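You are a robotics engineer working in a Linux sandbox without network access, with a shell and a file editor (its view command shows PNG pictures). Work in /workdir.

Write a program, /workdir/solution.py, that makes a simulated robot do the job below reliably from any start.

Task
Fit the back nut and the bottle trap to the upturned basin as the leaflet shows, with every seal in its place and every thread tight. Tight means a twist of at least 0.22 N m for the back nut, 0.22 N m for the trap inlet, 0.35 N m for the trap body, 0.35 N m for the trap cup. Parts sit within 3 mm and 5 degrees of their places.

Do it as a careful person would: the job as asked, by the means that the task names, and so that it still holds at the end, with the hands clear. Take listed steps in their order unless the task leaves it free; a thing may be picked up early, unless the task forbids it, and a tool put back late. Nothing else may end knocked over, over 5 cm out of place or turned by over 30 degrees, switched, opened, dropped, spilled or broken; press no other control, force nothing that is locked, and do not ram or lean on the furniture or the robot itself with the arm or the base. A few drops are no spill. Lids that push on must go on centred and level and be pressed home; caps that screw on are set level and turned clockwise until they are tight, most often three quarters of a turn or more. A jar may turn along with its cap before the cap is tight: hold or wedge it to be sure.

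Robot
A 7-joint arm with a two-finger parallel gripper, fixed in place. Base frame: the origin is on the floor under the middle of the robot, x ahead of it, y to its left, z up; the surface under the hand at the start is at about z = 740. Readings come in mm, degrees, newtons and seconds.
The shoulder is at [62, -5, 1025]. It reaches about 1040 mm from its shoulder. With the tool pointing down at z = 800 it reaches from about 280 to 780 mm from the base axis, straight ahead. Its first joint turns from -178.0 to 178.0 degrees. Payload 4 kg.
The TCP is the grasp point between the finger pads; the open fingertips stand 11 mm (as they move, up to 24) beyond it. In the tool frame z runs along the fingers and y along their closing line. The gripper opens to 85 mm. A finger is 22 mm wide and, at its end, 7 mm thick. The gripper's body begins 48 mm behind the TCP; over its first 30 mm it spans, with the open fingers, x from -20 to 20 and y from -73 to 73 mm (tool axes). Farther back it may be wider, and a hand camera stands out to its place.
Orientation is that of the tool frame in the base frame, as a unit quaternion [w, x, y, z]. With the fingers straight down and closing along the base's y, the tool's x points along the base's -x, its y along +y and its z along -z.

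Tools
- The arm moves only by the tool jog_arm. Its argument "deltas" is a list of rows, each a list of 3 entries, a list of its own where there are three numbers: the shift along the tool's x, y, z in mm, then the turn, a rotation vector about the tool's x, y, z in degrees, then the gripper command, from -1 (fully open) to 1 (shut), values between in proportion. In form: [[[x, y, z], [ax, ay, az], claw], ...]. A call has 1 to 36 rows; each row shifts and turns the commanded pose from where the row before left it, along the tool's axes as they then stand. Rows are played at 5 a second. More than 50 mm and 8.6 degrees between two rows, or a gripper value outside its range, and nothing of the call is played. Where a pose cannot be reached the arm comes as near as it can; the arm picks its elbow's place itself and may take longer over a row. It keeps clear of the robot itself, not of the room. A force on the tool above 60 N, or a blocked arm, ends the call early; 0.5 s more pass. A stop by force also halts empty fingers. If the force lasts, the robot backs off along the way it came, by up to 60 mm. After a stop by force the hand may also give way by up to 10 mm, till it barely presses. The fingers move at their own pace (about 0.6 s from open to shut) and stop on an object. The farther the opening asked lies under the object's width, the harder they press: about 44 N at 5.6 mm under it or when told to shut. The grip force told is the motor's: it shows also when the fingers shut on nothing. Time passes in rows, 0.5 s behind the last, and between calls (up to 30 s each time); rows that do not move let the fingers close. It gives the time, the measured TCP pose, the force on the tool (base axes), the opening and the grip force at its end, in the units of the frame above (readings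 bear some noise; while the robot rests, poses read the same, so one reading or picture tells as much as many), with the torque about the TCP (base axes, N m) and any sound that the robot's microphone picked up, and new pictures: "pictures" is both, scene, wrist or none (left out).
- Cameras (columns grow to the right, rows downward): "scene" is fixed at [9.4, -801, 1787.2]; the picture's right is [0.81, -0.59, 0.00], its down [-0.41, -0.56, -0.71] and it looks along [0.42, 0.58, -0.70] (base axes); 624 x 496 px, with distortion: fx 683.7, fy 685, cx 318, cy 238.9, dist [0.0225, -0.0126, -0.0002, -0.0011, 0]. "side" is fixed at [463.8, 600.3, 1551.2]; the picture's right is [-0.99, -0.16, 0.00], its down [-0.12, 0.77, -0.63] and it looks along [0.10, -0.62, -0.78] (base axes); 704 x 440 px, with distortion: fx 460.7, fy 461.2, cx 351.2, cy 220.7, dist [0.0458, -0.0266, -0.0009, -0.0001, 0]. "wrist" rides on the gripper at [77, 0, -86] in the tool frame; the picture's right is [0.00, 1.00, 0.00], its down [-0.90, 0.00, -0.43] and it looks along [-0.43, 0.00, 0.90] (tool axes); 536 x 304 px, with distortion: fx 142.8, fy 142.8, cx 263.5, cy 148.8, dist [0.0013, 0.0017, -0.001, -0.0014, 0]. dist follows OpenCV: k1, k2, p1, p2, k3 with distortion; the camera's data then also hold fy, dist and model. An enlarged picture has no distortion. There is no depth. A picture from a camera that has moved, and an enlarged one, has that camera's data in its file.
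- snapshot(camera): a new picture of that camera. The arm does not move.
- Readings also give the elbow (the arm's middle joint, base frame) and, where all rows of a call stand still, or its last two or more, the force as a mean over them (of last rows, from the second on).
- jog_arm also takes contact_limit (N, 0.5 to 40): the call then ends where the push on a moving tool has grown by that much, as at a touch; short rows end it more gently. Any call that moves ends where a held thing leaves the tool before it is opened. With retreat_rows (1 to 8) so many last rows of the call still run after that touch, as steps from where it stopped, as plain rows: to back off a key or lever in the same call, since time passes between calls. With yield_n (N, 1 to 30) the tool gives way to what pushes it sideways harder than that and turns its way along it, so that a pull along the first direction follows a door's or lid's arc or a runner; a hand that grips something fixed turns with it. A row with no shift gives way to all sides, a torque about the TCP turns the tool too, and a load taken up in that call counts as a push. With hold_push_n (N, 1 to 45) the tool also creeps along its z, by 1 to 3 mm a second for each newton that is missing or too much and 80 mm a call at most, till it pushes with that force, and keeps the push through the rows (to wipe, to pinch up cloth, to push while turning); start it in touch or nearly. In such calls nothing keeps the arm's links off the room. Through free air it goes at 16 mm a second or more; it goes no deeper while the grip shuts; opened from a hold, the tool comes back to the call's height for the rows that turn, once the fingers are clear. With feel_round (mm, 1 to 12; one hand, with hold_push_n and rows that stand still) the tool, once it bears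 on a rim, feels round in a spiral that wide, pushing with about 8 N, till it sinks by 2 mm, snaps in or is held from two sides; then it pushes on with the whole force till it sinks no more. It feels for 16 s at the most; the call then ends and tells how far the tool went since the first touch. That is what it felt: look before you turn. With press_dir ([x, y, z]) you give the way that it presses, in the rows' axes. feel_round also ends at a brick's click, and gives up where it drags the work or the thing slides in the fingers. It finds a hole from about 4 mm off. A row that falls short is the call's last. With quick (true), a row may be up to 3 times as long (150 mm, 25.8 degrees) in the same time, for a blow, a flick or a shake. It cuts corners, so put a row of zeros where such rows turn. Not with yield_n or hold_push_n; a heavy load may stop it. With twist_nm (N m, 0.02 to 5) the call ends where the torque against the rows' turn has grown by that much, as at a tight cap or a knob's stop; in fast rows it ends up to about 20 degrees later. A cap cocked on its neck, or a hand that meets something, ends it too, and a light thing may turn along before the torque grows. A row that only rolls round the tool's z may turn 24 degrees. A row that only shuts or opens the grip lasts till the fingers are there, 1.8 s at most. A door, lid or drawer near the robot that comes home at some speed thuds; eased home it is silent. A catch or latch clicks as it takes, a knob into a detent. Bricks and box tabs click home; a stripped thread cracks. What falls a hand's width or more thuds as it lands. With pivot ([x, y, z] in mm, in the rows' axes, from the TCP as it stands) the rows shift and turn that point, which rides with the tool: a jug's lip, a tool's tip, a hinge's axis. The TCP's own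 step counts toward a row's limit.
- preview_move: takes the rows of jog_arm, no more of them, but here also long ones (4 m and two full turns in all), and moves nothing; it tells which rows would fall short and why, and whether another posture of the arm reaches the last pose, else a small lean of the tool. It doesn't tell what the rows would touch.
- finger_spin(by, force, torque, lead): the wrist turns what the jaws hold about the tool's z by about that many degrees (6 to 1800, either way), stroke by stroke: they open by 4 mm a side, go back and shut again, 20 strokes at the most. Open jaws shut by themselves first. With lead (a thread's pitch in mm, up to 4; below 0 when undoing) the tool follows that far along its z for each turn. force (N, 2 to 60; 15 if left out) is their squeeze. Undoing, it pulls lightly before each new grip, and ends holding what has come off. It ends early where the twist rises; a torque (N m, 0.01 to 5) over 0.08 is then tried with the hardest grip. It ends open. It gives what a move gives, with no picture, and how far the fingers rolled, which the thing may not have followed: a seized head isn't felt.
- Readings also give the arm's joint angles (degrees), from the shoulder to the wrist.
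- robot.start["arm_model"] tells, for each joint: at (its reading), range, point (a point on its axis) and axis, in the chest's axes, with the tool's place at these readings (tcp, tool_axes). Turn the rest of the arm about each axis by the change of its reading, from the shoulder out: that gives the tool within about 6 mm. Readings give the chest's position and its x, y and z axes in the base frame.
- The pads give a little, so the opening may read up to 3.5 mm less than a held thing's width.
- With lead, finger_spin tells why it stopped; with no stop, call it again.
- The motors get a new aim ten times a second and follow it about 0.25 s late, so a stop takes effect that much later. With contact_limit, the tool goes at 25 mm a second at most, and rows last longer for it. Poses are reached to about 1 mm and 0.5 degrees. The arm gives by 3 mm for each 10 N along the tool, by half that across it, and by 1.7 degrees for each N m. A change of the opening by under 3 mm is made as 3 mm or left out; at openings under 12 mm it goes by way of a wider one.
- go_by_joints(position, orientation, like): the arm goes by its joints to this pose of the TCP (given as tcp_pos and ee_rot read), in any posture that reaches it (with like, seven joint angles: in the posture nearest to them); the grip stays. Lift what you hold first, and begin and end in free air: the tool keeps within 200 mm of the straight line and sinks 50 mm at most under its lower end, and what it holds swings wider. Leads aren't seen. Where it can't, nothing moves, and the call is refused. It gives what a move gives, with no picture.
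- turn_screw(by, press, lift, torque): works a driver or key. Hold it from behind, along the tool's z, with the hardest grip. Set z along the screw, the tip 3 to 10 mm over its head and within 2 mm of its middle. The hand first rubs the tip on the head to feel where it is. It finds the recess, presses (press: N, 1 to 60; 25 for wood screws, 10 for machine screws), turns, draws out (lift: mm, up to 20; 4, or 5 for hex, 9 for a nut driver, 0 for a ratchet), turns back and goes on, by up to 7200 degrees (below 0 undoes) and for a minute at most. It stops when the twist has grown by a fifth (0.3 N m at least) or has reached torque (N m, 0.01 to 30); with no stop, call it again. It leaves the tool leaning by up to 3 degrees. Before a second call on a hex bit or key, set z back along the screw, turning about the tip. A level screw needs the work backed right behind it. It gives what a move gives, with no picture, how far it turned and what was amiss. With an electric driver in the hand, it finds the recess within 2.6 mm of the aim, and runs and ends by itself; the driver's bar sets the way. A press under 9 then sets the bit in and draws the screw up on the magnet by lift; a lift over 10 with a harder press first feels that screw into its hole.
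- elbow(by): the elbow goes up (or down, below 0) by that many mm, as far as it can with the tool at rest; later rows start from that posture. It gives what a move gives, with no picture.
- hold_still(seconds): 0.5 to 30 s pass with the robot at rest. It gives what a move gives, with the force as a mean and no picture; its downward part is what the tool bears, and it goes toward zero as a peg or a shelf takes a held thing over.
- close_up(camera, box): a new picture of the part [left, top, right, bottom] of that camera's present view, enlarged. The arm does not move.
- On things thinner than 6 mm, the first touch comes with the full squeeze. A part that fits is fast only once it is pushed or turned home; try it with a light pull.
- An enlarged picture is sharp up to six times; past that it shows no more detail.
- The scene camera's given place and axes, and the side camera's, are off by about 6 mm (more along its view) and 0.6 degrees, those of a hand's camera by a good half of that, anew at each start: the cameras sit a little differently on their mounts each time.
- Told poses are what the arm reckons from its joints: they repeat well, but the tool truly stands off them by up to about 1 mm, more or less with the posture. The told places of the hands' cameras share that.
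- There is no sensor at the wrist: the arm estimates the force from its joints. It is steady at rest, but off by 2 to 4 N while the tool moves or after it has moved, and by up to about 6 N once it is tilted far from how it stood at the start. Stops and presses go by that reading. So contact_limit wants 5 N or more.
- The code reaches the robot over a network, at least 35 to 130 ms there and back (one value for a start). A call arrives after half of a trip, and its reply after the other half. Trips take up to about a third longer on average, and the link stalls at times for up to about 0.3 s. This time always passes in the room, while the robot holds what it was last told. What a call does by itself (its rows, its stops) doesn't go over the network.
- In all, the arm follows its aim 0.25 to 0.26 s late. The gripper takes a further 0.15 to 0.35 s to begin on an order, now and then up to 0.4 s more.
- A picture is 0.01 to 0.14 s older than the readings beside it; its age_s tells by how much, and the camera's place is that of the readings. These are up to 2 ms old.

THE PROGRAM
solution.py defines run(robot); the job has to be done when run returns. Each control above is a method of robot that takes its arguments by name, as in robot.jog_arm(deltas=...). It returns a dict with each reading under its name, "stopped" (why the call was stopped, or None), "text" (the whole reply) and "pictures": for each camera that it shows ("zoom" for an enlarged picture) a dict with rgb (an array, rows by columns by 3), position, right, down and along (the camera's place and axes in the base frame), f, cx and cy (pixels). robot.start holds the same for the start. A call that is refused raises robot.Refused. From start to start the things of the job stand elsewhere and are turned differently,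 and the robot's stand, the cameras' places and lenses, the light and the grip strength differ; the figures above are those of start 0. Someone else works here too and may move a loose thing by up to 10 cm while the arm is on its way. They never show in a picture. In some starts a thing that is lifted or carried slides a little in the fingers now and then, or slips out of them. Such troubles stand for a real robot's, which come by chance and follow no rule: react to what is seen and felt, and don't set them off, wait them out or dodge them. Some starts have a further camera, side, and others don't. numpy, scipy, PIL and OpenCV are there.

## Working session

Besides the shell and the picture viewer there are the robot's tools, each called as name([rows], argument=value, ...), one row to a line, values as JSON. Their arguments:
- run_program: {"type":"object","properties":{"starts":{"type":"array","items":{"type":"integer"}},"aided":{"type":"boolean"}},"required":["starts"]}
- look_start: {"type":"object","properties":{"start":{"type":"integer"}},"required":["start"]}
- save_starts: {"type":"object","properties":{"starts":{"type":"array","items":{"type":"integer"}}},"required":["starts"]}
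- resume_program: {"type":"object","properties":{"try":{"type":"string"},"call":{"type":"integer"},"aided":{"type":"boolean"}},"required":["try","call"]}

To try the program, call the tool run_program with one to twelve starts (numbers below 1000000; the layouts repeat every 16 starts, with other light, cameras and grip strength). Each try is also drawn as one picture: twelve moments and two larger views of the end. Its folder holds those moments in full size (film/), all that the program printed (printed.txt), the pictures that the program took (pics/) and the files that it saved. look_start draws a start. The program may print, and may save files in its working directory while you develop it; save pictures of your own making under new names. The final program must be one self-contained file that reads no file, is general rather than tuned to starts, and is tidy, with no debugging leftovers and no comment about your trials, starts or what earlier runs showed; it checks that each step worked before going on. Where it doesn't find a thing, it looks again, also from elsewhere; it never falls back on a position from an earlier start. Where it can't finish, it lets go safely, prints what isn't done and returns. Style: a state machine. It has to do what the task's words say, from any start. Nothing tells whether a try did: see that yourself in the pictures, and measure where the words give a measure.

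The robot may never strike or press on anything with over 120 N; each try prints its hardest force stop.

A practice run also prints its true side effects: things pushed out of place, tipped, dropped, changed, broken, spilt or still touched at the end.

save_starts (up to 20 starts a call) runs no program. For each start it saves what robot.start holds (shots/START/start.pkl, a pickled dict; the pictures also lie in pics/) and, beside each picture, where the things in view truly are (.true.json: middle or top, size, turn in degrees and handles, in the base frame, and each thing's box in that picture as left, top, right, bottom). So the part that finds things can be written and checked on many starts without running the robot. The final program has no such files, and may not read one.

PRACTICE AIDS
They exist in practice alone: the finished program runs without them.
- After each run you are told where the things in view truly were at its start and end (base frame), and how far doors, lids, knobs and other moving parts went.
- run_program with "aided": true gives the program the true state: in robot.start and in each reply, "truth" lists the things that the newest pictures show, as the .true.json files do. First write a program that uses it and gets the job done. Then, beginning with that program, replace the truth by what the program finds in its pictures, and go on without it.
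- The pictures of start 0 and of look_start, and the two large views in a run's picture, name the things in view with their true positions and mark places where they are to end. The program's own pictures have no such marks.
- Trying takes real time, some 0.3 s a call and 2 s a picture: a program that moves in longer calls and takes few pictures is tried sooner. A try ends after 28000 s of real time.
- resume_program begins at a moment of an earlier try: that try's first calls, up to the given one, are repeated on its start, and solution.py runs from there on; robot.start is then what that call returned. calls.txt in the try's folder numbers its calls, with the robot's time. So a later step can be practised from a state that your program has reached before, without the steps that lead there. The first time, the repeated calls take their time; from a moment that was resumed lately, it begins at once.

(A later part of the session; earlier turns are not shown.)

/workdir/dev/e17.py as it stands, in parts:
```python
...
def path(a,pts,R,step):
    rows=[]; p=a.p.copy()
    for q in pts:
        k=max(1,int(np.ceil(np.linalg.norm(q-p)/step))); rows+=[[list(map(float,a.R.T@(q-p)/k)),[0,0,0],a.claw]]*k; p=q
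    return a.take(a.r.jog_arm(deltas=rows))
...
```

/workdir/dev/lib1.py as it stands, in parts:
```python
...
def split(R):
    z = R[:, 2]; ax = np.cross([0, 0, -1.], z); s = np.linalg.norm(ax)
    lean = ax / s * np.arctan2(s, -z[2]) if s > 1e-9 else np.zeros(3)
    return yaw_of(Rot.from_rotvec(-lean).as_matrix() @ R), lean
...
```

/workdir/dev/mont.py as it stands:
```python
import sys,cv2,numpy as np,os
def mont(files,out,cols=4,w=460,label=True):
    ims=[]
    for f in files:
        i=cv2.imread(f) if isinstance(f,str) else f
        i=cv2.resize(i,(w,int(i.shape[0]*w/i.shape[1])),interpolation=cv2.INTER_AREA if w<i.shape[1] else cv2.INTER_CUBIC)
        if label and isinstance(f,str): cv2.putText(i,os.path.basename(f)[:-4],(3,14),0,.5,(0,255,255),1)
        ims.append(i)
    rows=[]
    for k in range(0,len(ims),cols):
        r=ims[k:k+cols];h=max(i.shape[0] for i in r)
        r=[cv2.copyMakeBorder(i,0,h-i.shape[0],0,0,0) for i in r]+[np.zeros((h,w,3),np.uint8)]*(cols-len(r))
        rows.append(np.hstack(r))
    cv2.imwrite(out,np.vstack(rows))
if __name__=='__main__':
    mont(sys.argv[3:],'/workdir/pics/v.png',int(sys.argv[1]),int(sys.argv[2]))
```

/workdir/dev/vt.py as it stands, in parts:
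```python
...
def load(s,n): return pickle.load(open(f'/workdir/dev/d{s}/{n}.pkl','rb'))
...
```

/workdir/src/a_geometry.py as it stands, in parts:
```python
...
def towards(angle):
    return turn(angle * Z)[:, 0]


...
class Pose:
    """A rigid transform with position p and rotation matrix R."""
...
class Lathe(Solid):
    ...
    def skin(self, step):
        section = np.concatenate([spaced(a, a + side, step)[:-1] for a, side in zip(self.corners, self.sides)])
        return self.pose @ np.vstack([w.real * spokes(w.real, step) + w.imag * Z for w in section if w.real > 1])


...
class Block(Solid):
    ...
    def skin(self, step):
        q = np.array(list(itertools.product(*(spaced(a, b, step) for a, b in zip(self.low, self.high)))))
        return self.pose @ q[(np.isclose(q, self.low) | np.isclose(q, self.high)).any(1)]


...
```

```bash
cd /workdir; cat dev/lib0.py dev/lib1.py dev/vt.py; cat dev/e17.py dev/e20.py
```

```text
import numpy as np, cv2, pickle, time
from scipy.spatial.transform import Rotation as Rot
np.set_printoptions(precision=2, suppress=True, linewidth=160)
R0 = np.diag([-1., 1., -1.])
CAM = np.array([77., 0, -86])
def rz(a): return Rot.from_euler('z', a, degrees=True).as_matrix()
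def ry(a): return Rot.from_euler('y', a, degrees=True).as_matrix()
def rx(a): return Rot.from_euler('x', a, degrees=True).as_matrix()
def down(yaw): return rz(yaw) @ R0
def claw_for(w): return float(np.clip(1 - 2 * w / 85., -1, 1))
def project(pic, P):
    d = np.asarray(P, float) - pic['position']
    z = d @ pic['along']
    return np.stack([pic['cx'] + pic['f'] * (d @ pic['right']) / z, pic['cy'] + pic.get('fy', pic['f']) * (d @ pic['down']) / z], -1)
class Arm:
    def __init__(s, robot):
        s.r = robot; s.claw = -1.; s.truth = {}; s.n = 0; s.log=[]
        s.take(robot.start)
    def take(s, r, say=None):
        if 'tcp_pos' in r:
            s.p = np.array(r['tcp_pos'], float); q = r['ee_rot']
            s.R = Rot.from_quat([q[1], q[2], q[3], q[0]]).as_matrix()
            s.last = r
        for t in r.get('truth') or []: s.truth[t['name']] = t
        if say: print('--', say, '|', r['text'].replace('\n', ' | ').split('| elbow')[0], '||', r['text'].split('chest axes')[-1].split('\n',1)[1:] , r['stopped'])
        return r
    def rows(s, p, R, step=40., turn=8., claw=None):
        p = np.asarray(p, float)
        rv = Rot.from_matrix(s.R.T @ R).as_rotvec(degrees=True)
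        n = max(1, int(np.ceil(max(np.linalg.norm(p - s.p) / step, np.linalg.norm(rv) / turn))))
        out = []; Rk = s.R
        for k in range(n):
            out.append([list(map(float, Rk.T @ (p - s.p) / n)), list(map(float, rv / n)), s.claw])
            Rk = Rk @ Rot.from_rotvec(rv / n, degrees=True).as_matrix()
        return out
    def move(s, p, R=None, step=40., turn=8., say=None, **kw):
        R = s.R if R is None else R
        rows = s.rows(p, R, step, turn)
        for i in range(0, len(rows), 36):
            r = s.take(s.r.jog_arm(deltas=rows[i:i + 36], **kw), say)
            if r['stopped']: break
        return r
    def grip(s, w, say=None):
        s.claw = claw_for(w)
        return s.take(s.r.jog_arm(deltas=[[[0, 0, 0], [0, 0, 0], s.claw]]), say)
    def snap(s, cam='wrist'):
        return s.take(s.r.snapshot(camera=cam))['pictures'][cam]
    def zoom(s, P, rad, name, cam='wrist'):
        if cam == 'wrist':
            pic = dict(position=s.p + s.R @ CAM, right=s.R[:, 1], down=s.R @ [-.9027, 0, -.4304], along=s.R @ [-.4304, 0, .9027], f=s.r.start['pictures']['wrist']['f'] if 'wrist' in s.r.start['pictures'] else 142.8, cx=265, cy=150)
            W, H = 536, 304
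        else:
            pic = s.fixed[cam]; H, W = pic['rgb'].shape[:2]
        u, v = project(pic, P); z = (np.asarray(P) - pic['position']) @ pic['along']
        h = rad * pic['f'] / z
        r = s.take(s.r.close_up(camera=cam, box=[int(max(0, u - h)), int(max(0, v - h)), int(min(W, u + h)), int(min(H, v + h))]))
        z = r['pictures']['zoom']
        cv2.imwrite(name + '.png', z['rgb'][:, :, ::-1]); pickle.dump(dict(z, p=s.p, R=s.R, truth=s.truth), open(name + '.pkl', 'wb'))
        return z
def quat(R):
    q = Rot.from_matrix(R).as_quat(); return [float(q[3]), float(q[0]), float(q[1]), float(q[2])]
def rerr(Ra, Rb): return Rot.from_matrix(Rb @ Ra.T).as_rotvec(degrees=True)
def tip(w): return 11 + 57.15 * (np.sqrt(1 - ((w / 2 - 5.4) / 57.15) ** 2) - .76)
def brief(r):
    t = r['text'].split('\n')
    return ' | '.join(l for l in t if not l.startswith(('elbow', 'chest', 'joint', 'ee_rot')))
def take(s, r, say=None):
    if 'tcp_pos' in r:
        s.p = np.array(r['tcp_pos'], float); q = r['ee_rot']
        s.R = Rot.from_quat([q[1], q[2], q[3], q[0]]).as_matrix()
        s.last = r
    for t in r.get('truth') or []: s.truth[t['name']] = t
    if say: print('--', say, '|', brief(r), '| q7', s.last['joint angles'][6], '| stopped', r['stopped'])
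    return r
Arm.take = take
def tr(a, n):
    t = a.truth[n]; print('   truth', n, t['centre'], t['size'], 'yaw', t['yaw'], 'tilt', t['tilt'], t['foot_top_z'])
def brief(r):
    t = r['text'].split('\n')
    s = ' | '.join(l for l in t if not l.startswith(('elbow', 'chest', 'joint', 'ee_rot', 'mean force', 'clock')))
    for k, v in (('tcp_pos: ', 'p'), ('contact_force: ', 'F'), ('moment: ', 'M'), ('grip_width: ', 'w'), ('grip_force: ', 'g'), ('the force on the tool changed by as much as was asked', 'TOUCH'), ("; the commanded pose now lies on the row's line, as far along as the tool got", '')): s = s.replace(k, v)
    return s
def take(s, r, say=None):
    s.n += 1
    if 'tcp_pos' in r:
        s.p = np.array(r['tcp_pos'], float); q = r['ee_rot']
        s.R = Rot.from_quat([q[1], q[2], q[3], q[0]]).as_matrix()
        s.last = r
    for t in r.get('truth') or []: s.truth[t['name']] = t
    if say: print('#%d' % (s.n - 1), say, '|', brief(r), '| q7', s.last['joint angles'][6])
    return r
Arm.take = take
def tr(a, n):
    t = a.truth[n]; print('   truth', n, t['centre'], 'yaw', t['yaw'], 'tilt', t['tilt'], t['foot_top_z'])
def pick(a, n, od, ztip, yaw=-90, squeeze=20, c=None):
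    c = np.array(a.truth[n]['centre']) if c is None else c; R = down(yaw)
    a.move([a.p[0], a.p[1], max(a.p[2], HI[0])]); a.grip(min(85, od + 12))
    a.move([c[0], c[1], a.p[2]], R)
    z = ztip + tip(od)
    a.move([c[0], c[1], z + 20], R)
    a.move([c[0], c[1], z], R, step=10)
    a.grip(od - squeeze, 'grip ' + n)
    p0 = a.p.copy()
    a.move([c[0], c[1], z + 20], R, step=10)
    a.move([c[0], c[1], HI[0]], R)
    return p0
def goto(a, p, R, **k):
    a.move(p, R, **k)
    for i in range(3):
        if np.abs(a.p - p).max() < .45: break
        a.move(p, R)
HI = [930]
def outside(a, P, name, rad=60):
    a.zoom(P, rad, name, 'scene')
def yaw_of(R): return float(np.degrees(np.arctan2(-R[1, 0], -R[0, 0])))
def curve(a, n, step, count):
    for k in range(count):
        r = a.take(a.r.jog_arm(deltas=[[[0, 0, 0], [0, 0, step], a.claw]], pictures='wrist' if k % 4 == 3 else 'none'))
        extra = [l for l in r['text'].split('\n') if not l.startswith(('elbow', 'chest', 'joint', 'ee_rot', 'mean', 'clock', 'tcp', 'contact', 'moment', 'grip'))]
        print('%.0f:%.2f' % (yaw_of(a.R), r['moment'][2]), ('(%d,%d)' % (a.truth[n]['yaw'], a.truth[n]['centre'][2]) if k % 4 == 3 else ''), *extra, end=' ')
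    print()
SH = np.array([60., 0, 1025]); L1, L2, L3 = 420.8, 314.4, 309.5
def unit(v): return v / np.linalg.norm(v)
def wrap(a): return (a + 180) % 360 - 180
def turn_between(a, b, axis): return np.degrees(np.arctan2(np.cross(a, b) @ axis, a @ b))
def posture(p, R):
    d = np.asarray(p, float) - L3 * R[:, 2] - SH; D = min(np.linalg.norm(d), L1 + L2 - .1); az = np.arctan2(d[1], d[0])
    q4 = np.pi - np.arccos((L1**2 + L2**2 - D**2) / (2 * L1 * L2))
    q2 = np.arctan2(np.hypot(d[0], d[1]), d[2]) - np.arccos((L1**2 + D**2 - L2**2) / (2 * L1 * D))
    f = np.array([np.cos(az) * np.sin(q2 + q4), np.sin(az) * np.sin(q2 + q4), np.cos(q2 + q4)])
    n = np.array([-np.sin(az), np.cos(az), 0]); a6 = unit(np.cross(f, R[:, 2]))
    return np.array([np.degrees(az), np.degrees(q2), 0, np.degrees(q4), turn_between(n, a6, -f), np.degrees(np.arccos(f @ R[:, 2])), wrap(180 + turn_between(a6, R[:, 1], -R[:, 2]))])
def split(R):
    z = R[:, 2]; ax = np.cross([0, 0, -1.], z); s = np.linalg.norm(ax)
    lean = ax / s * np.arctan2(s, -z[2]) if s > 1e-9 else np.zeros(3)
    return yaw_of(Rot.from_rotvec(-lean).as_matrix() @ R), lean
def join(yaw, lean): return Rot.from_rotvec(lean).as_matrix() @ down(yaw)
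def rows(s, p, R, step=40., turn=8., claw=None):
    p = np.asarray(p, float); y0, l0 = split(s.R); y1, l1 = split(R)
    dy = wrap(y1 - y0)
    if abs(dy) > 5:
        q0 = posture(s.p, s.R)[6]; q0 = s.last['joint angles'][6] + wrap(q0 - s.last['joint angles'][6])
        dy += 360 * round((posture(p, R)[6] - q0 - dy) / 360)
    n = max(1, int(np.ceil(max(np.linalg.norm(p - s.p) / step, np.hypot(dy, np.degrees(np.linalg.norm(l1 - l0))) * 1.05 / turn))))
    out = []; Rk = s.R
    for k in range(1, n + 1):
        Rn = join(y0 + dy * k / n, l0 + (l1 - l0) * k / n)
        out.append([list(map(float, Rk.T @ (p - s.p) / n)), list(map(float, Rot.from_matrix(Rk.T @ Rn).as_rotvec(degrees=True))), s.claw]); Rk = Rn
    return out
Arm.rows = rows
import sys,pickle,glob,time,os
src=''.join(open(f).read() for f in sorted(glob.glob('/workdir/src/[a-z]_*.py')))
exec(compile(src,'src','exec'))
sys.path.insert(0,'/workdir/dev')
from mont import mont
np.set_printoptions(precision=2,suppress=True,linewidth=170)
def load(s,n): return pickle.load(open(f'/workdir/dev/d{s}/{n}.pkl','rb'))
def draw(pic,bodies,crop=None,screens=()):
    im=pic.rgb[:,:,::-1].copy()
    for k,(solids,pose) in enumerate(bodies):
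        pts,_=outline(solids,pose,pic.pose.p,max(1.5,3*pic.pixel_size(pose.p)),screens)
        for u,v in pic.project(pts):
            if 0<=u<im.shape[1]-.5 and 0<=v<im.shape[0]-.5: im[int(v+.5),int(u+.5)]=[(0,255,255),(255,0,255),(0,255,0)][k%3]
    return im
Z=np.array([0,0,1.])
def wg(r): return '%.1f/%.1f'%(r['grip_width'],r['grip_force'])+(' STOP('+r['stopped'][17:45]+')' if r['stopped'] else '')
def st(a,n,c): t=a.truth[n]; return '[%+d %+d z%d t%d]'%(t['centre'][0]-c[0],t['centre'][1]-c[1],t['centre'][2],t['tilt'])
def path(a,pts,R,step):
    rows=[]; p=a.p.copy()
    for q in pts:
        k=max(1,int(np.ceil(np.linalg.norm(q-p)/step))); rows+=[[list(map(float,a.R.T@(q-p)/k)),[0,0,0],a.claw]]*k; p=q
    return a.take(a.r.jog_arm(deltas=rows))
def scoop(a,n,rp,phi,N):
    c=np.array(a.truth[n]['centre'])*[1,1,0]; d=-unit(c); ph=np.radians(phi); w=30
    z=-(np.cos(ph)*Z+np.sin(ph)*d); e=-np.cos(ph)*d+np.sin(ph)*Z; R=np.c_[np.cross(e,z),e,z]
    P=lambda r,h: c+d*r+Z*h+e*w/2-z*tip(w)
    a.grip(w); a.move(P(rp+6,800),R); goto(a,P(rp+6,756.5),R,step=10)
    path(a,[P(rp-1,756.5),P(rp-3.5,761),P(rp-7,764.5),P(rp-12,765)],R,1.5); a.move(P(rp,790),R); a.zoom(c+Z*762,40,N+'a')
    return '%s phi%d %s'%(n[:3],phi,st(a,n,c)),c
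def pinch(a,n,ro,ri,h,d,zt,N,touch=False):
    t=a.truth[n]; c=np.array(t['centre']); th=np.radians(t['tilt']); mid=(ro+np.sqrt(ri**2-121))/2
    g=c+d*mid*np.cos(th)+Z*(mid*np.sin(th)-h/2+zt); R=np.c_[np.cross(-d,-Z),-d,-Z]
    lean=np.radians(max(0,(np.hypot(g[0],g[1])-740)/4)); R=Rot.from_rotvec(np.cross(d,-Z)*lean).as_matrix()@R
    p=g-R[:,2]*tip(16)
    a.grip(17); a.move(p+Z*25,R)
    if touch: a.move(p+Z*6,R); a.move(p-Z*5,R,step=2,contact_limit=5)
    else: goto(a,p,R,step=8)
    r=a.grip(0); a.zoom(c,40,N+'b'); s=' | pinch tip %.1f %s %s'%(a.p[2]-tip(16),wg(r),st(a,n,c))
    r=a.move(a.p+Z*40,R,step=10); r=a.take(a.r.hold_still(seconds=3)); a.zoom(c+Z*40,40,N+'c'); s+=' lift %s %s'%(wg(r),st(a,n,c))
    return s, a.truth[n]['centre'][2]>785
def run(robot):
    a = Arm(robot); T=dict(a.truth); k0=int(sum(T['red seal']['centre']))
    a.take(robot.go_by_joints(position=[500,50,950], orientation=quat(down(-90)), like=[7,25,0,75,0,80,83]))
    for n,rp,ro,ri,h in [('red seal',19.75,21.65,17,5),('green seal',26.5,28.6,25,4)]:
        R=down(-90); N=n.split()[0]; c=a.truth[n]['centre']
        a.move([a.p[0],a.p[1],900]); a.move([c[0]-50,c[1],900],R); a.snap()
        for k in range(3):
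            s,c=scoop(a,n,rp,[35,45,25][(k+k0)%3],N+str(k)); print(s)
            if a.truth[n]['tilt']>4: break
        d=-unit(c); s,ok=pinch(a,n,ro,ri,h,d,-1,N+'p'); print(s)
        if not ok: continue
        B=np.array(a.truth['seal board']['centre'])+[-10 if h==5 else 30,25*(1 if h==5 else -1),0]; dc=(B-a.truth[n]['centre'])*[1,1,0]
        a.move(a.p+dc); a.move(a.p-Z*35); a.move(a.p-Z*30,step=2,contact_limit=5); a.grip(17); a.move(a.p+Z*30); a.snap(); print('   flat',st(a,n,B))
        for k in range(2):
            s,ok=pinch(a,n,ro,ri,h,d,0,N+'q%d'%k,True); print(s)
            if ok: a.move(a.p-Z*30); a.move(a.p-Z*15,step=2,contact_limit=5)
            a.grip(17); a.move(a.p+Z*30); a.snap()
Z=np.array([0,0,1.])
def pix(a,P):
    pic = dict(position=a.p + a.R @ CAM, right=a.R[:, 1], down=a.R @ [-.9027, 0, -.4304], along=a.R @ [-.4304, 0, .9027], f=a.r.start['pictures']['wrist']['f'], cx=a.r.start['pictures']['wrist']['cx'], cy=a.r.start['pictures']['wrist']['cy'])
    return pic
def zoombox(a,box,name,cam='wrist'):
    z=a.take(a.r.close_up(camera=cam,box=box))['pictures']['zoom']
    pickle.dump(dict(z,p=a.p,R=a.R,truth=dict(a.truth)),open(name+'.pkl','wb')); return z
def zoomat(a,P,rad,name):
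    pic=pix(a,P); Q=P+rad*np.array([[1,0,0],[-1,0,0],[0,1,0],[0,-1,0],[0,0,.7],[0,0,-.7],[.7,.7,0],[.7,-.7,0],[-.7,.7,0],[-.7,-.7,0]]); uv=project(pic,Q)
    lo=np.maximum(uv.min(0),0); hi=np.minimum(uv.max(0),[536,304])
    return zoombox(a,[int(lo[0]),int(lo[1]),int(hi[0]),int(hi[1])],name)
def run(robot):
    a=Arm(robot)
    a.take(robot.go_by_joints(position=[480,0,1100], orientation=quat(down(-90)), like=[0,25,0,75,0,80,90]))
    S=[]
    for k,az in enumerate([38,16,-6,-26,-44]):
        R=down(az-90); C=rz(az)[:,0]*630+Z*1186
        a.move(C-R@CAM,R); S.append(zoombox(a,[134,0,402,153],'sur%d'%k))
    xs,ys=np.meshgrid(np.arange(450,900,4.),np.arange(-300,150,4.)); G=np.stack([xs,ys,xs*0+795],-1); uv=project(S[2],G).astype(np.float32)
    im=cv2.remap(S[2]['rgb'],uv[...,0],uv[...,1],1).min(2).astype(np.float32); k=np.zeros((65,65),np.float32); cv2.circle(k,(32,32),25,1,-1); k2=np.zeros_like(k); cv2.circle(k2,(32,32),31,1,2)
    sc=cv2.filter2D(im,-1,k/k.sum()-k2/k2.sum()); i=np.unravel_index(sc.argmax(),sc.shape); B=G[i].copy(); B[2]=855
    xs,ys=np.meshgrid(np.arange(-60,60,1.),np.arange(-60,60,1.)); G=B+np.stack([xs,ys,xs*0],-1); uv=project(S[2],G).astype(np.float32)
    im=cv2.blur(cv2.remap(S[2]['rgb'],uv[...,0],uv[...,1],1).max(2).astype(np.float32),(25,25)); B=G[np.unravel_index(im.argmin(),im.shape)]; print('basin',B)
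    pic=robot.start['pictures']['scene']; uv=project(pic,np.array([B+[dx,dy,dz] for dx,dz in((180,-115),(330,150)) for dy in(-220,220)])); lo=np.maximum(uv.min(0),0); hi=np.minimum(uv.max(0),pic['rgb'].shape[1::-1])
    zoombox(a,[int(lo[0]),int(lo[1]),int(hi[0]),int(hi[1])],'leaf_scene','scene')
    a.move([B[0]+20,B[1]-150,1080],down(-90)); zoomat(a,B+[210,-140,-60],80,'leaf_wrist')
    a.move([B[0],B[1]-77,1000],down(-90)); zoomat(a,B-[0,0,60],175,'basin')
    for k,(yaw,off,z,lean) in enumerate([(-90,[0,0],900,[0,0,0]),(-90,[-70,0],960,[0,0,0]),(-150,[0,-30],900,[0,0,0]),(150,[-30,-40],930,[0,0,0]),(90,[0,0],900,[0,0,0]),(90,[30,0],900,[0,-.35,0]),(90,[0,30],900,[.35,0,0])]):
        R=join(yaw,np.array(lean,float)); C=np.array([B[0]+off[0],B[1]+off[1],z+86]); a.move([a.p[0],a.p[1],max(a.p[2],930)]); a.move(C-R@CAM,R); zoomat(a,B,35,'cal%d'%k)
    a.move([B[0]-60,B[1],1030],down(-90))
    for n in ['thick black washer','red seal','white washer','green seal','back nut','blue seal','dip tube','trap cup','trap body','trap inlet']:
        if n not in a.truth: print('missing',n); continue
        c=np.array(a.truth[n]['centre']); az=np.degrees(np.arctan2(c[1],c[0])); e=rz(az)[:,0]; t=rz(az)[:,1]; r=np.hypot(c[0],c[1])
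        side=1 if c[1]>B[1] else -1
        for k,(dr,dt) in enumerate([(0,0),(-110,0),(0,110*side)]):
            R=down(az-90*side); C=e*min(r+dr,735)+t*dt+Z*1000; 
            if C[0]>B[0]+110 and abs(C[1]-B[1])<330: C[0]=B[0]+110
            a.move(C-R@CAM,R); zoomat(a,c,60,n.split()[-1 if n.split()[-1] not in('seal','washer') else -2]+str(k))
```

```bash
cd /workdir; cat dev/t13.py dev/t11.py dev/t18.py dev/e15.py dev/mont.py dev/pk.py; ls dev/d3/ | head -80
```

```text
exec(open('/workdir/dev/vt.py').read())
CAL=pickle.load(open('/workdir/dev/cal.pkl','rb'))
N={'black':(BLACK,'thick black washer'),'white':(WHITE,'white washer'),'red':(RED,'red seal'),'green':(GREEN,'green seal'),'nut':(NUT,'back nut'),'blue':(BLUE,'blue seal'),'tube':(DIP,'dip tube'),'cup':(CUP,'trap cup'),'inlet':(INLET,'trap inlet'),'body':(BODY,'trap body')}
def rest(part,R,place):
    pose=Pose(-R@part.middle,R); return pose.moved(level(place)+Z*(740-(pose@part.skin)[:,2].min()))
def hyp(part,place,kind):
    if kind=='up': Rs=[np.eye(3)]
    if kind=='inv': Rs=[turn(180*X)]
    if part is BODY and kind!='lie': Rs=[turn(a*Z)@Rs[0] for a in range(0,360,20)]
    if kind=='lie': Rs=[turn(a*Z)@turn(90*Y)@turn(r*Z) for a in range(0,180 if part.two_way else 360,10) for r in((90,-90) if part is BODY else (0,))]
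    return [rest(part,R,place) for R in Rs]
rng=np.random.default_rng(0)
for s in map(int,sys.argv[1:]):
    C=Pose(*CAL[s][1:])
    for n in ('tube','cup','inlet','body'):
        D=[load(s,n+str(k)) for k in range(3)]; P=[Picture(d,C) for d in D]; t=D[0]['truth'][N[n][1]]; c=np.array(t['centre'])+rng.uniform(-8,8,3); o=[]; t0=time.time()
        for part in (DIP,CUP,INLET,BODY):
            for kind in ('up','inv','lie'):
                if part.two_way and kind=='inv': continue
                q=[refine(part.solids,q,P,PLANAR,(2.5,1.5,1),3) for q in search(part.solids,hyp(part,c,kind),P,24,2.4,keep=2)]
                r=[(*support(part.solids,x,P),x) for x in q]; sup,L,x=max(r,key=lambda v:v[0]); o.append((sup,L,part.name[-4:]+'/'+kind))
        o.sort(reverse=True); print(s,n,' '.join('%s %.2f/%d'%(k,a,b) for a,b,k in o[:5]),'%.1fs'%(time.time()-t0))
exec(open('/workdir/dev/vt.py').read())
CAL=pickle.load(open('/workdir/dev/cal.pkl','rb'))
M={'black':('thick black washer',[Tube(27.5,21.5,0,8)],8),'white':('white washer',[Tube(27.5,21.5,0,4)],4),'red':('red seal',[Tube(21.65,17,0,5)],5),'green':('green seal',[Tube(28.6,25,0,4)],4),
'nut':('back nut',[Tube(27,20.5,0,15)],15),'blue':('blue seal',[Tube(19,12,7,11)],11),'tube':('dip tube',[Tube(15.65,13.5,0,60)],60),'cup':('trap cup',[Tube(29,0,0,42)],48),'inlet':('trap inlet',[Tube(26,0,0,20),Tube(16,13.5,20,47)],47),
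'body':('trap body',[Tube(27,17,0,55),Tube(24,20,55,70),Tube(15,13,27,50,Pose((0,0,37),turn(90*Y)))],70)}
ims=[]
for n,(name,solids,h) in M.items():
    rs=np.arange(8,32,.2); zs=np.arange(h+4,-4,-.2 if h<20 else -.4); acc=np.zeros((len(zs),len(rs))); cnt=0; errs=[]
    for s in range(16):
        D=[load(s,n+str(k)) for k in range(3)]; t=D[0]['truth'][name]
        if t['tilt'] and n!='body': continue
        P=[Picture(d,Pose(*CAL[s][1:])) for d in D]; c=np.array(t['centre'])
        if n=='body':
            o=towards(t['yaw']); a=towards(t['yaw']-90); pose=Pose(c-11.5*o-35*a,np.c_[o,np.cross(a,o),a])
        else: pose=Pose([c[0],c[1],t['foot_top_z'][0]])
        q=refine(solids,pose,P,PLANAR,(1.5,1,.8)); errs.append([*(q.p-pose.p)[:2],support(solids,q,P)[0]])
        sp=Tube.spokes(1,.12)
        for p in P:
            G=q@(rs[None,:,None,None]*sp+zs[:,None,None,None]*Z); f=p.sample(p.edge_field,G.reshape(-1,len(sp),3)).reshape(len(zs),len(rs),len(sp),2)
            dn=p.doubled_normals(q@(20*sp+h/2*Z),np.cross(Z,sp)@q.R.T); acc+=(np.maximum((f*dn).sum(-1),0)**2).mean(-1); cnt+=1
    acc/=cnt; errs=np.array(errs); print(n,'err mean',errs.mean(0),'sd',errs.std(0))
    pk=np.argwhere((acc==cv2.dilate(acc,np.ones((11,5))))&(acc>.25*acc.max())); print('   ',sorted([(round(float(acc[i,j]),2),round(float(rs[j]),1),round(float(zs[i]),1)) for i,j in pk],reverse=True)[:8])
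    im=cv2.applyColorMap((acc/acc.max()*255).astype(np.uint8),cv2.COLORMAP_INFERNO); im=cv2.resize(im,None,fx=2.5,fy=2.5 if h<20 else 2.5); cv2.putText(im,n,(3,14),0,.5,(255,255,255),1); ims.append(im)
mont(ims,'/workdir/pics/v.png',5,300)
src=open('/workdir/dev/t13.py').read(); exec(src[:src.index('def rest')])
for s in map(int,sys.argv[1:]):
    P=[Picture(load(s,'sur%d'%k),Pose(*CAL[s][1:])) for k in range(5)]; T=load(s,'inlet2')['truth']; r=Room()
    f='/tmp/room%d.pkl'%s
    if not os.path.exists(f):
        r.find_basin(P); r.find_leaflet(P); r.find_board(P); pickle.dump(r.__dict__,open(f,'wb'))
    r.__dict__.update(pickle.load(open(f,'rb')))
    if s in (7,0): print([np.median(p.rgb.reshape(-1,3),0) for p in P], [np.median(load(s,n)['rgb'].reshape(-1,3),0) for n in ('cup0','cal0','tube1')], r.white)
    o=''
    for n in ('black','white','red','green','blue','nut','cup'):
        part=N[n][0]; L=r.likely_places(part,P)
        if n in('black','white','cup'):
          o+=' | '+n
          for c,v in L[:2 if n!='cup' else 6]:
            k=min(N,key=lambda k:np.hypot(*(c-T[N[k][1]]['centre'])[:2])); d=np.hypot(*(c-T[N[k][1]]['centre'])[:2]); o+=' %s%d:%.2f'%(k[:3] if k!=n else '*',d,v)
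        if n!='cup': r.loose[part]=Pose(np.array(T[N[n][1]]['centre'])-part.middle)
    print(s,o)
def spin(a,n,tq,N,cnt=4):
    for k in range(cnt):
        r=a.take(a.r.finger_spin(by=1440,force=20,torque=tq,lead=2.3),'spin')
        a.zoom(a.p-[0,0,20],45,N+'_s%d'%(k)); tr(a,n)
        if 'rose' in r['text']: break
    a.claw=claw_for(a.last['grip_width'])
def run(robot):
    a = Arm(robot); a.claw=-1; a.n=116; S=np.array([618.3,-50.2,0]); Z=np.array([0,0,1.])
    a.move([618,-50,960]); a.move([500,-250,960],down(-90)); a.snap(); a.fixed={'scene':a.snap('scene'),'side':a.snap('side')}
    n='trap body'; t=a.truth[n]; c=np.array(t['centre']); o=rz(t['yaw'])[:,0]; u=rz(t['yaw']-90)[:,0]; al=np.radians(35)
    z=-(np.cos(al)*Z+np.sin(al)*u); x=np.cos(al)*u-np.sin(al)*Z; R=np.c_[x,np.cross(z,x),z]; P=c+2*u+2*z
    print(posture(P,R))
    a.move(P-z*60+[0,0,60],R); a.move(P-z*60,R); goto(a,P,R,step=15); a.zoom(c,50,'f0')
    a.grip(0,'grip'); a.zoom(c,50,'f1'); tr(a,n); Rg=a.R.copy(); Pg=a.p.copy()
    a.move(P+[0,0,45],R,say='up'); a.zoom(a.p,50,'f2'); tr(a,n)
    Q=np.array([520,-360,777.]); d=-u; d=u; z2=np.cos(al)*d-np.sin(al)*Z; x2=np.cos(al)*Z+np.sin(al)*d; R2=np.c_[x2,np.cross(z2,x2),z2]
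    print(posture(Q,R2))
    a.move(Q+[0,0,35],R2,say='turned'); a.zoom(a.p,50,'f3'); tr(a,n)
    a.move(Q+[0,0,12],R2); a.move(Q-[0,0,10],R2,step=2,contact_limit=6,say='down'); a.zoom(a.p,50,'f4'); tr(a,n)
    assert a.truth[n]['tilt']<5
    a.grip(85); a.move(a.p-z2*60,R2,step=15); a.zoom(Q,50,'f5'); tr(a,n)
    t=a.truth[n]; o=rz(t['yaw'])[:,0]; c=np.array(t['centre'])-11.5*o
    a.move(a.p+[0,0,80]); yaw=t['yaw']; yaw=yaw if wrap(yaw)<-10 else yaw-180
    HI[0]=990; p0=pick(a,n,48,796.5,yaw=yaw,c=c); off=p0[2]-740; R=down(yaw+wrap(-90-t['yaw']))
    a.move([S[0],S[1],990],R); goto(a,np.array([S[0],S[1],890+off+6]),R)
    a.zoom(S+[0,0,910],50,'b_1'); tr(a,n); assert a.last['grip_width']>40
    a.move([S[0],S[1],850+off],R,step=2,contact_limit=6,say='down'); print('bottom',a.p[2]-off); a.zoom(S+[0,0,910],50,'b_2'); tr(a,n)
    spin(a,n,.5,'b'); a.move([S[0],S[1],1010]); a.move([S[0],S[1],1010],down(-90)); a.zoom(S+[0,0,930],40,'b_t'); a.zoom(S+[0,0,900],60,'b_u','side')
    top=a.truth[n]['foot_top_z'][1]; HI[0]=1030
    n='dip tube'; p0=pick(a,n,31.6,782); off=p0[2]-740; R=down(-90)
    a.move([S[0],S[1],1030],R); goto(a,np.array([S[0],S[1],top+off+6]),R); a.zoom(S+[0,0,950],45,'t_1'); tr(a,n); assert a.last['grip_width']>25
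    for f in (6,20,38):
        a.move([S[0],S[1],870+off],R,step=2,contact_limit=f,say='down'); print('bottom',a.p[2]-off); a.zoom(S+[0,0,940],45,'t_%02d'%f); tr(a,n)
        goto(a,a.p+[0,0,.01],R)
    a.grip(45); a.move([S[0],S[1],1030]); a.zoom(S+[0,0,940],45,'t_t'); tr(a,n); a.zoom(S+[0,0,920],60,'t_u','side')
    top=a.truth[n]['foot_top_z'][1]
    n='trap cup'; p0=pick(a,n,58,760); off=p0[2]-740
    a.move([S[0],S[1],1030],R); goto(a,np.array([S[0],S[1],top+off+6]),R); a.zoom(S+[0,0,960],50,'c_1'); tr(a,n)
    a.move([S[0],S[1],890+off],R,step=2,contact_limit=6,say='down'); print('bottom',a.p[2]-off); a.zoom(S+[0,0,950],50,'c_2'); tr(a,n)
    spin(a,n,.5,'c'); a.move([S[0],S[1],1040]); a.zoom(S+[0,0,920],80,'c_u','side'); tr(a,'trap body'); tr(a,'trap inlet')
import sys,cv2,numpy as np,os
def mont(files,out,cols=4,w=460,label=True):
    ims=[]
    for f in files:
        i=cv2.imread(f) if isinstance(f,str) else f
        i=cv2.resize(i,(w,int(i.shape[0]*w/i.shape[1])),interpolation=cv2.INTER_AREA if w<i.shape[1] else cv2.INTER_CUBIC)
        if label and isinstance(f,str): cv2.putText(i,os.path.basename(f)[:-4],(3,14),0,.5,(0,255,255),1)
        ims.append(i)
    rows=[]
    for k in range(0,len(ims),cols):
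        r=ims[k:k+cols];h=max(i.shape[0] for i in r)
        r=[cv2.copyMakeBorder(i,0,h-i.shape[0],0,0,0) for i in r]+[np.zeros((h,w,3),np.uint8)]*(cols-len(r))
        rows.append(np.hstack(r))
    cv2.imwrite(out,np.vstack(rows))
if __name__=='__main__':
    mont(sys.argv[3:],'/workdir/pics/v.png',int(sys.argv[1]),int(sys.argv[2]))
import sys,pickle,cv2,os
sys.path.insert(0,'/workdir/dev')
from mont import mont
ims=[]
for f in sys.argv[3:]:
    i=pickle.load(open(f,'rb'))['rgb'][:,:,::-1].copy(); cv2.putText(i,f.split('start')[-1][:-4],(3,14),0,.5,(0,255,255),1); ims.append(i)
mont(ims,'/workdir/pics/v.png',int(sys.argv[1]),int(sys.argv[2]))
basin.pkl
black0.pkl
black1.pkl
black2.pkl
blue0.pkl
blue1.pkl
blue2.pkl
body0.pkl
body1.pkl
body2.pkl
cal0.pkl
cal1.pkl
cal2.pkl
cal3.pkl
cal4.pkl
cal5.pkl
cal6.pkl
calls.txt
cup0.pkl
cup1.pkl
cup2.pkl
film
film.png
green0.pkl
green1.pkl
green2.pkl
inlet0.pkl
inlet1.pkl
inlet2.pkl
leaf_scene.pkl
leaf_wrist.pkl
nut0.pkl
nut1.pkl
nut2.pkl
pics
printed.txt
red0.pkl
red1.pkl
red2.pkl
solution.py
sur0.pkl
sur1.pkl
sur2.pkl
sur3.pkl
sur4.pkl
tube0.pkl
tube1.pkl
tube2.pkl
white0.pkl
white1.pkl
white2.pkl
```

View /workdir/start0/pics/000_scene.png

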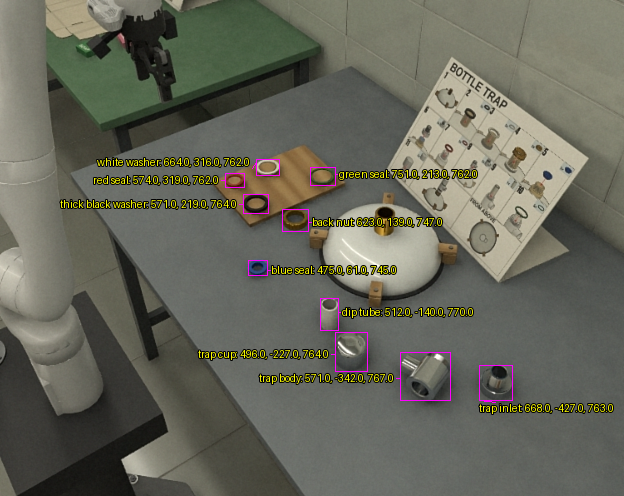

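```bash
cd /workdir; cat > dev/t20.py <<'EOF'
exec(open('/workdir/dev/vt.py').read())
ims=[]
for s in range(16):
    T=load(s,'inlet2')['truth']; T0=load(s,'sur0')['truth']
    im=np.full((520,360,3),255,np.uint8)
    px=lambda p:(int((p[0]-250)*.4+10),int(260-p[1]*.4))
    for r in (700,790): cv2.circle(im,px((0,0)),int(r*.4),(200,200,200),1)
    f='/tmp/room%d.pkl'%s
    if os.path.exists(f):
        d=pickle.load(open(f,'rb'))
        for solids,pose in ((BASIN,d['basin']),(LEAFLET[1:],d['leaflet']),(BOARD[:1],d['board'])):
            for so in solids:
                h=cv2.convexHull(np.int32([px(p) for p in pose@so.skin(15)])); cv2.polylines(im,[h],True,(120,120,120),1)
    for n,t in T.items():
        col={'thick black washer':(0,0,0),'white washer':(180,180,180),'red seal':(0,0,255),'green seal':(0,160,0),'back nut':(0,160,220),'blue seal':(255,0,0),'dip tube':(200,100,200),'trap cup':(100,100,0),'trap inlet':(0,100,100),'trap body':(100,0,100)}.get(n)
        if col is None: continue
        c=np.array(t['centre'],float); r=min(t['size'][:2])/2 if n!='trap body' else 27
        if n=='trap body':
            o=towards(t['yaw']); a=towards(t['yaw']-90); pose=Pose(c-11.5*o-35*a,np.c_[o,np.cross(a,o),a])
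            for so in BODY.solids: cv2.polylines(im,[cv2.convexHull(np.int32([px(p) for p in pose@so.skin(8)]))],True,col,1)
            cv2.circle(im,px(pose@(70*Z)),3,col,-1)
        else: cv2.circle(im,px(c),int(r*.4),col,2)
        if n in('trap cup','trap inlet','dip tube'): cv2.putText(im,n.split()[1][0],(px(c)[0]-4,px(c)[1]+4),0,.4,col,1)
    cv2.putText(im,str(s),(3,16),0,.6,(0,0,0),2); ims.append(im)
mont(ims,'/workdir/pics/v.png',6,330)
EOF
ls /tmp/room*.pkl | wc -l; python3 dev/t20.py
```

```text
16
```

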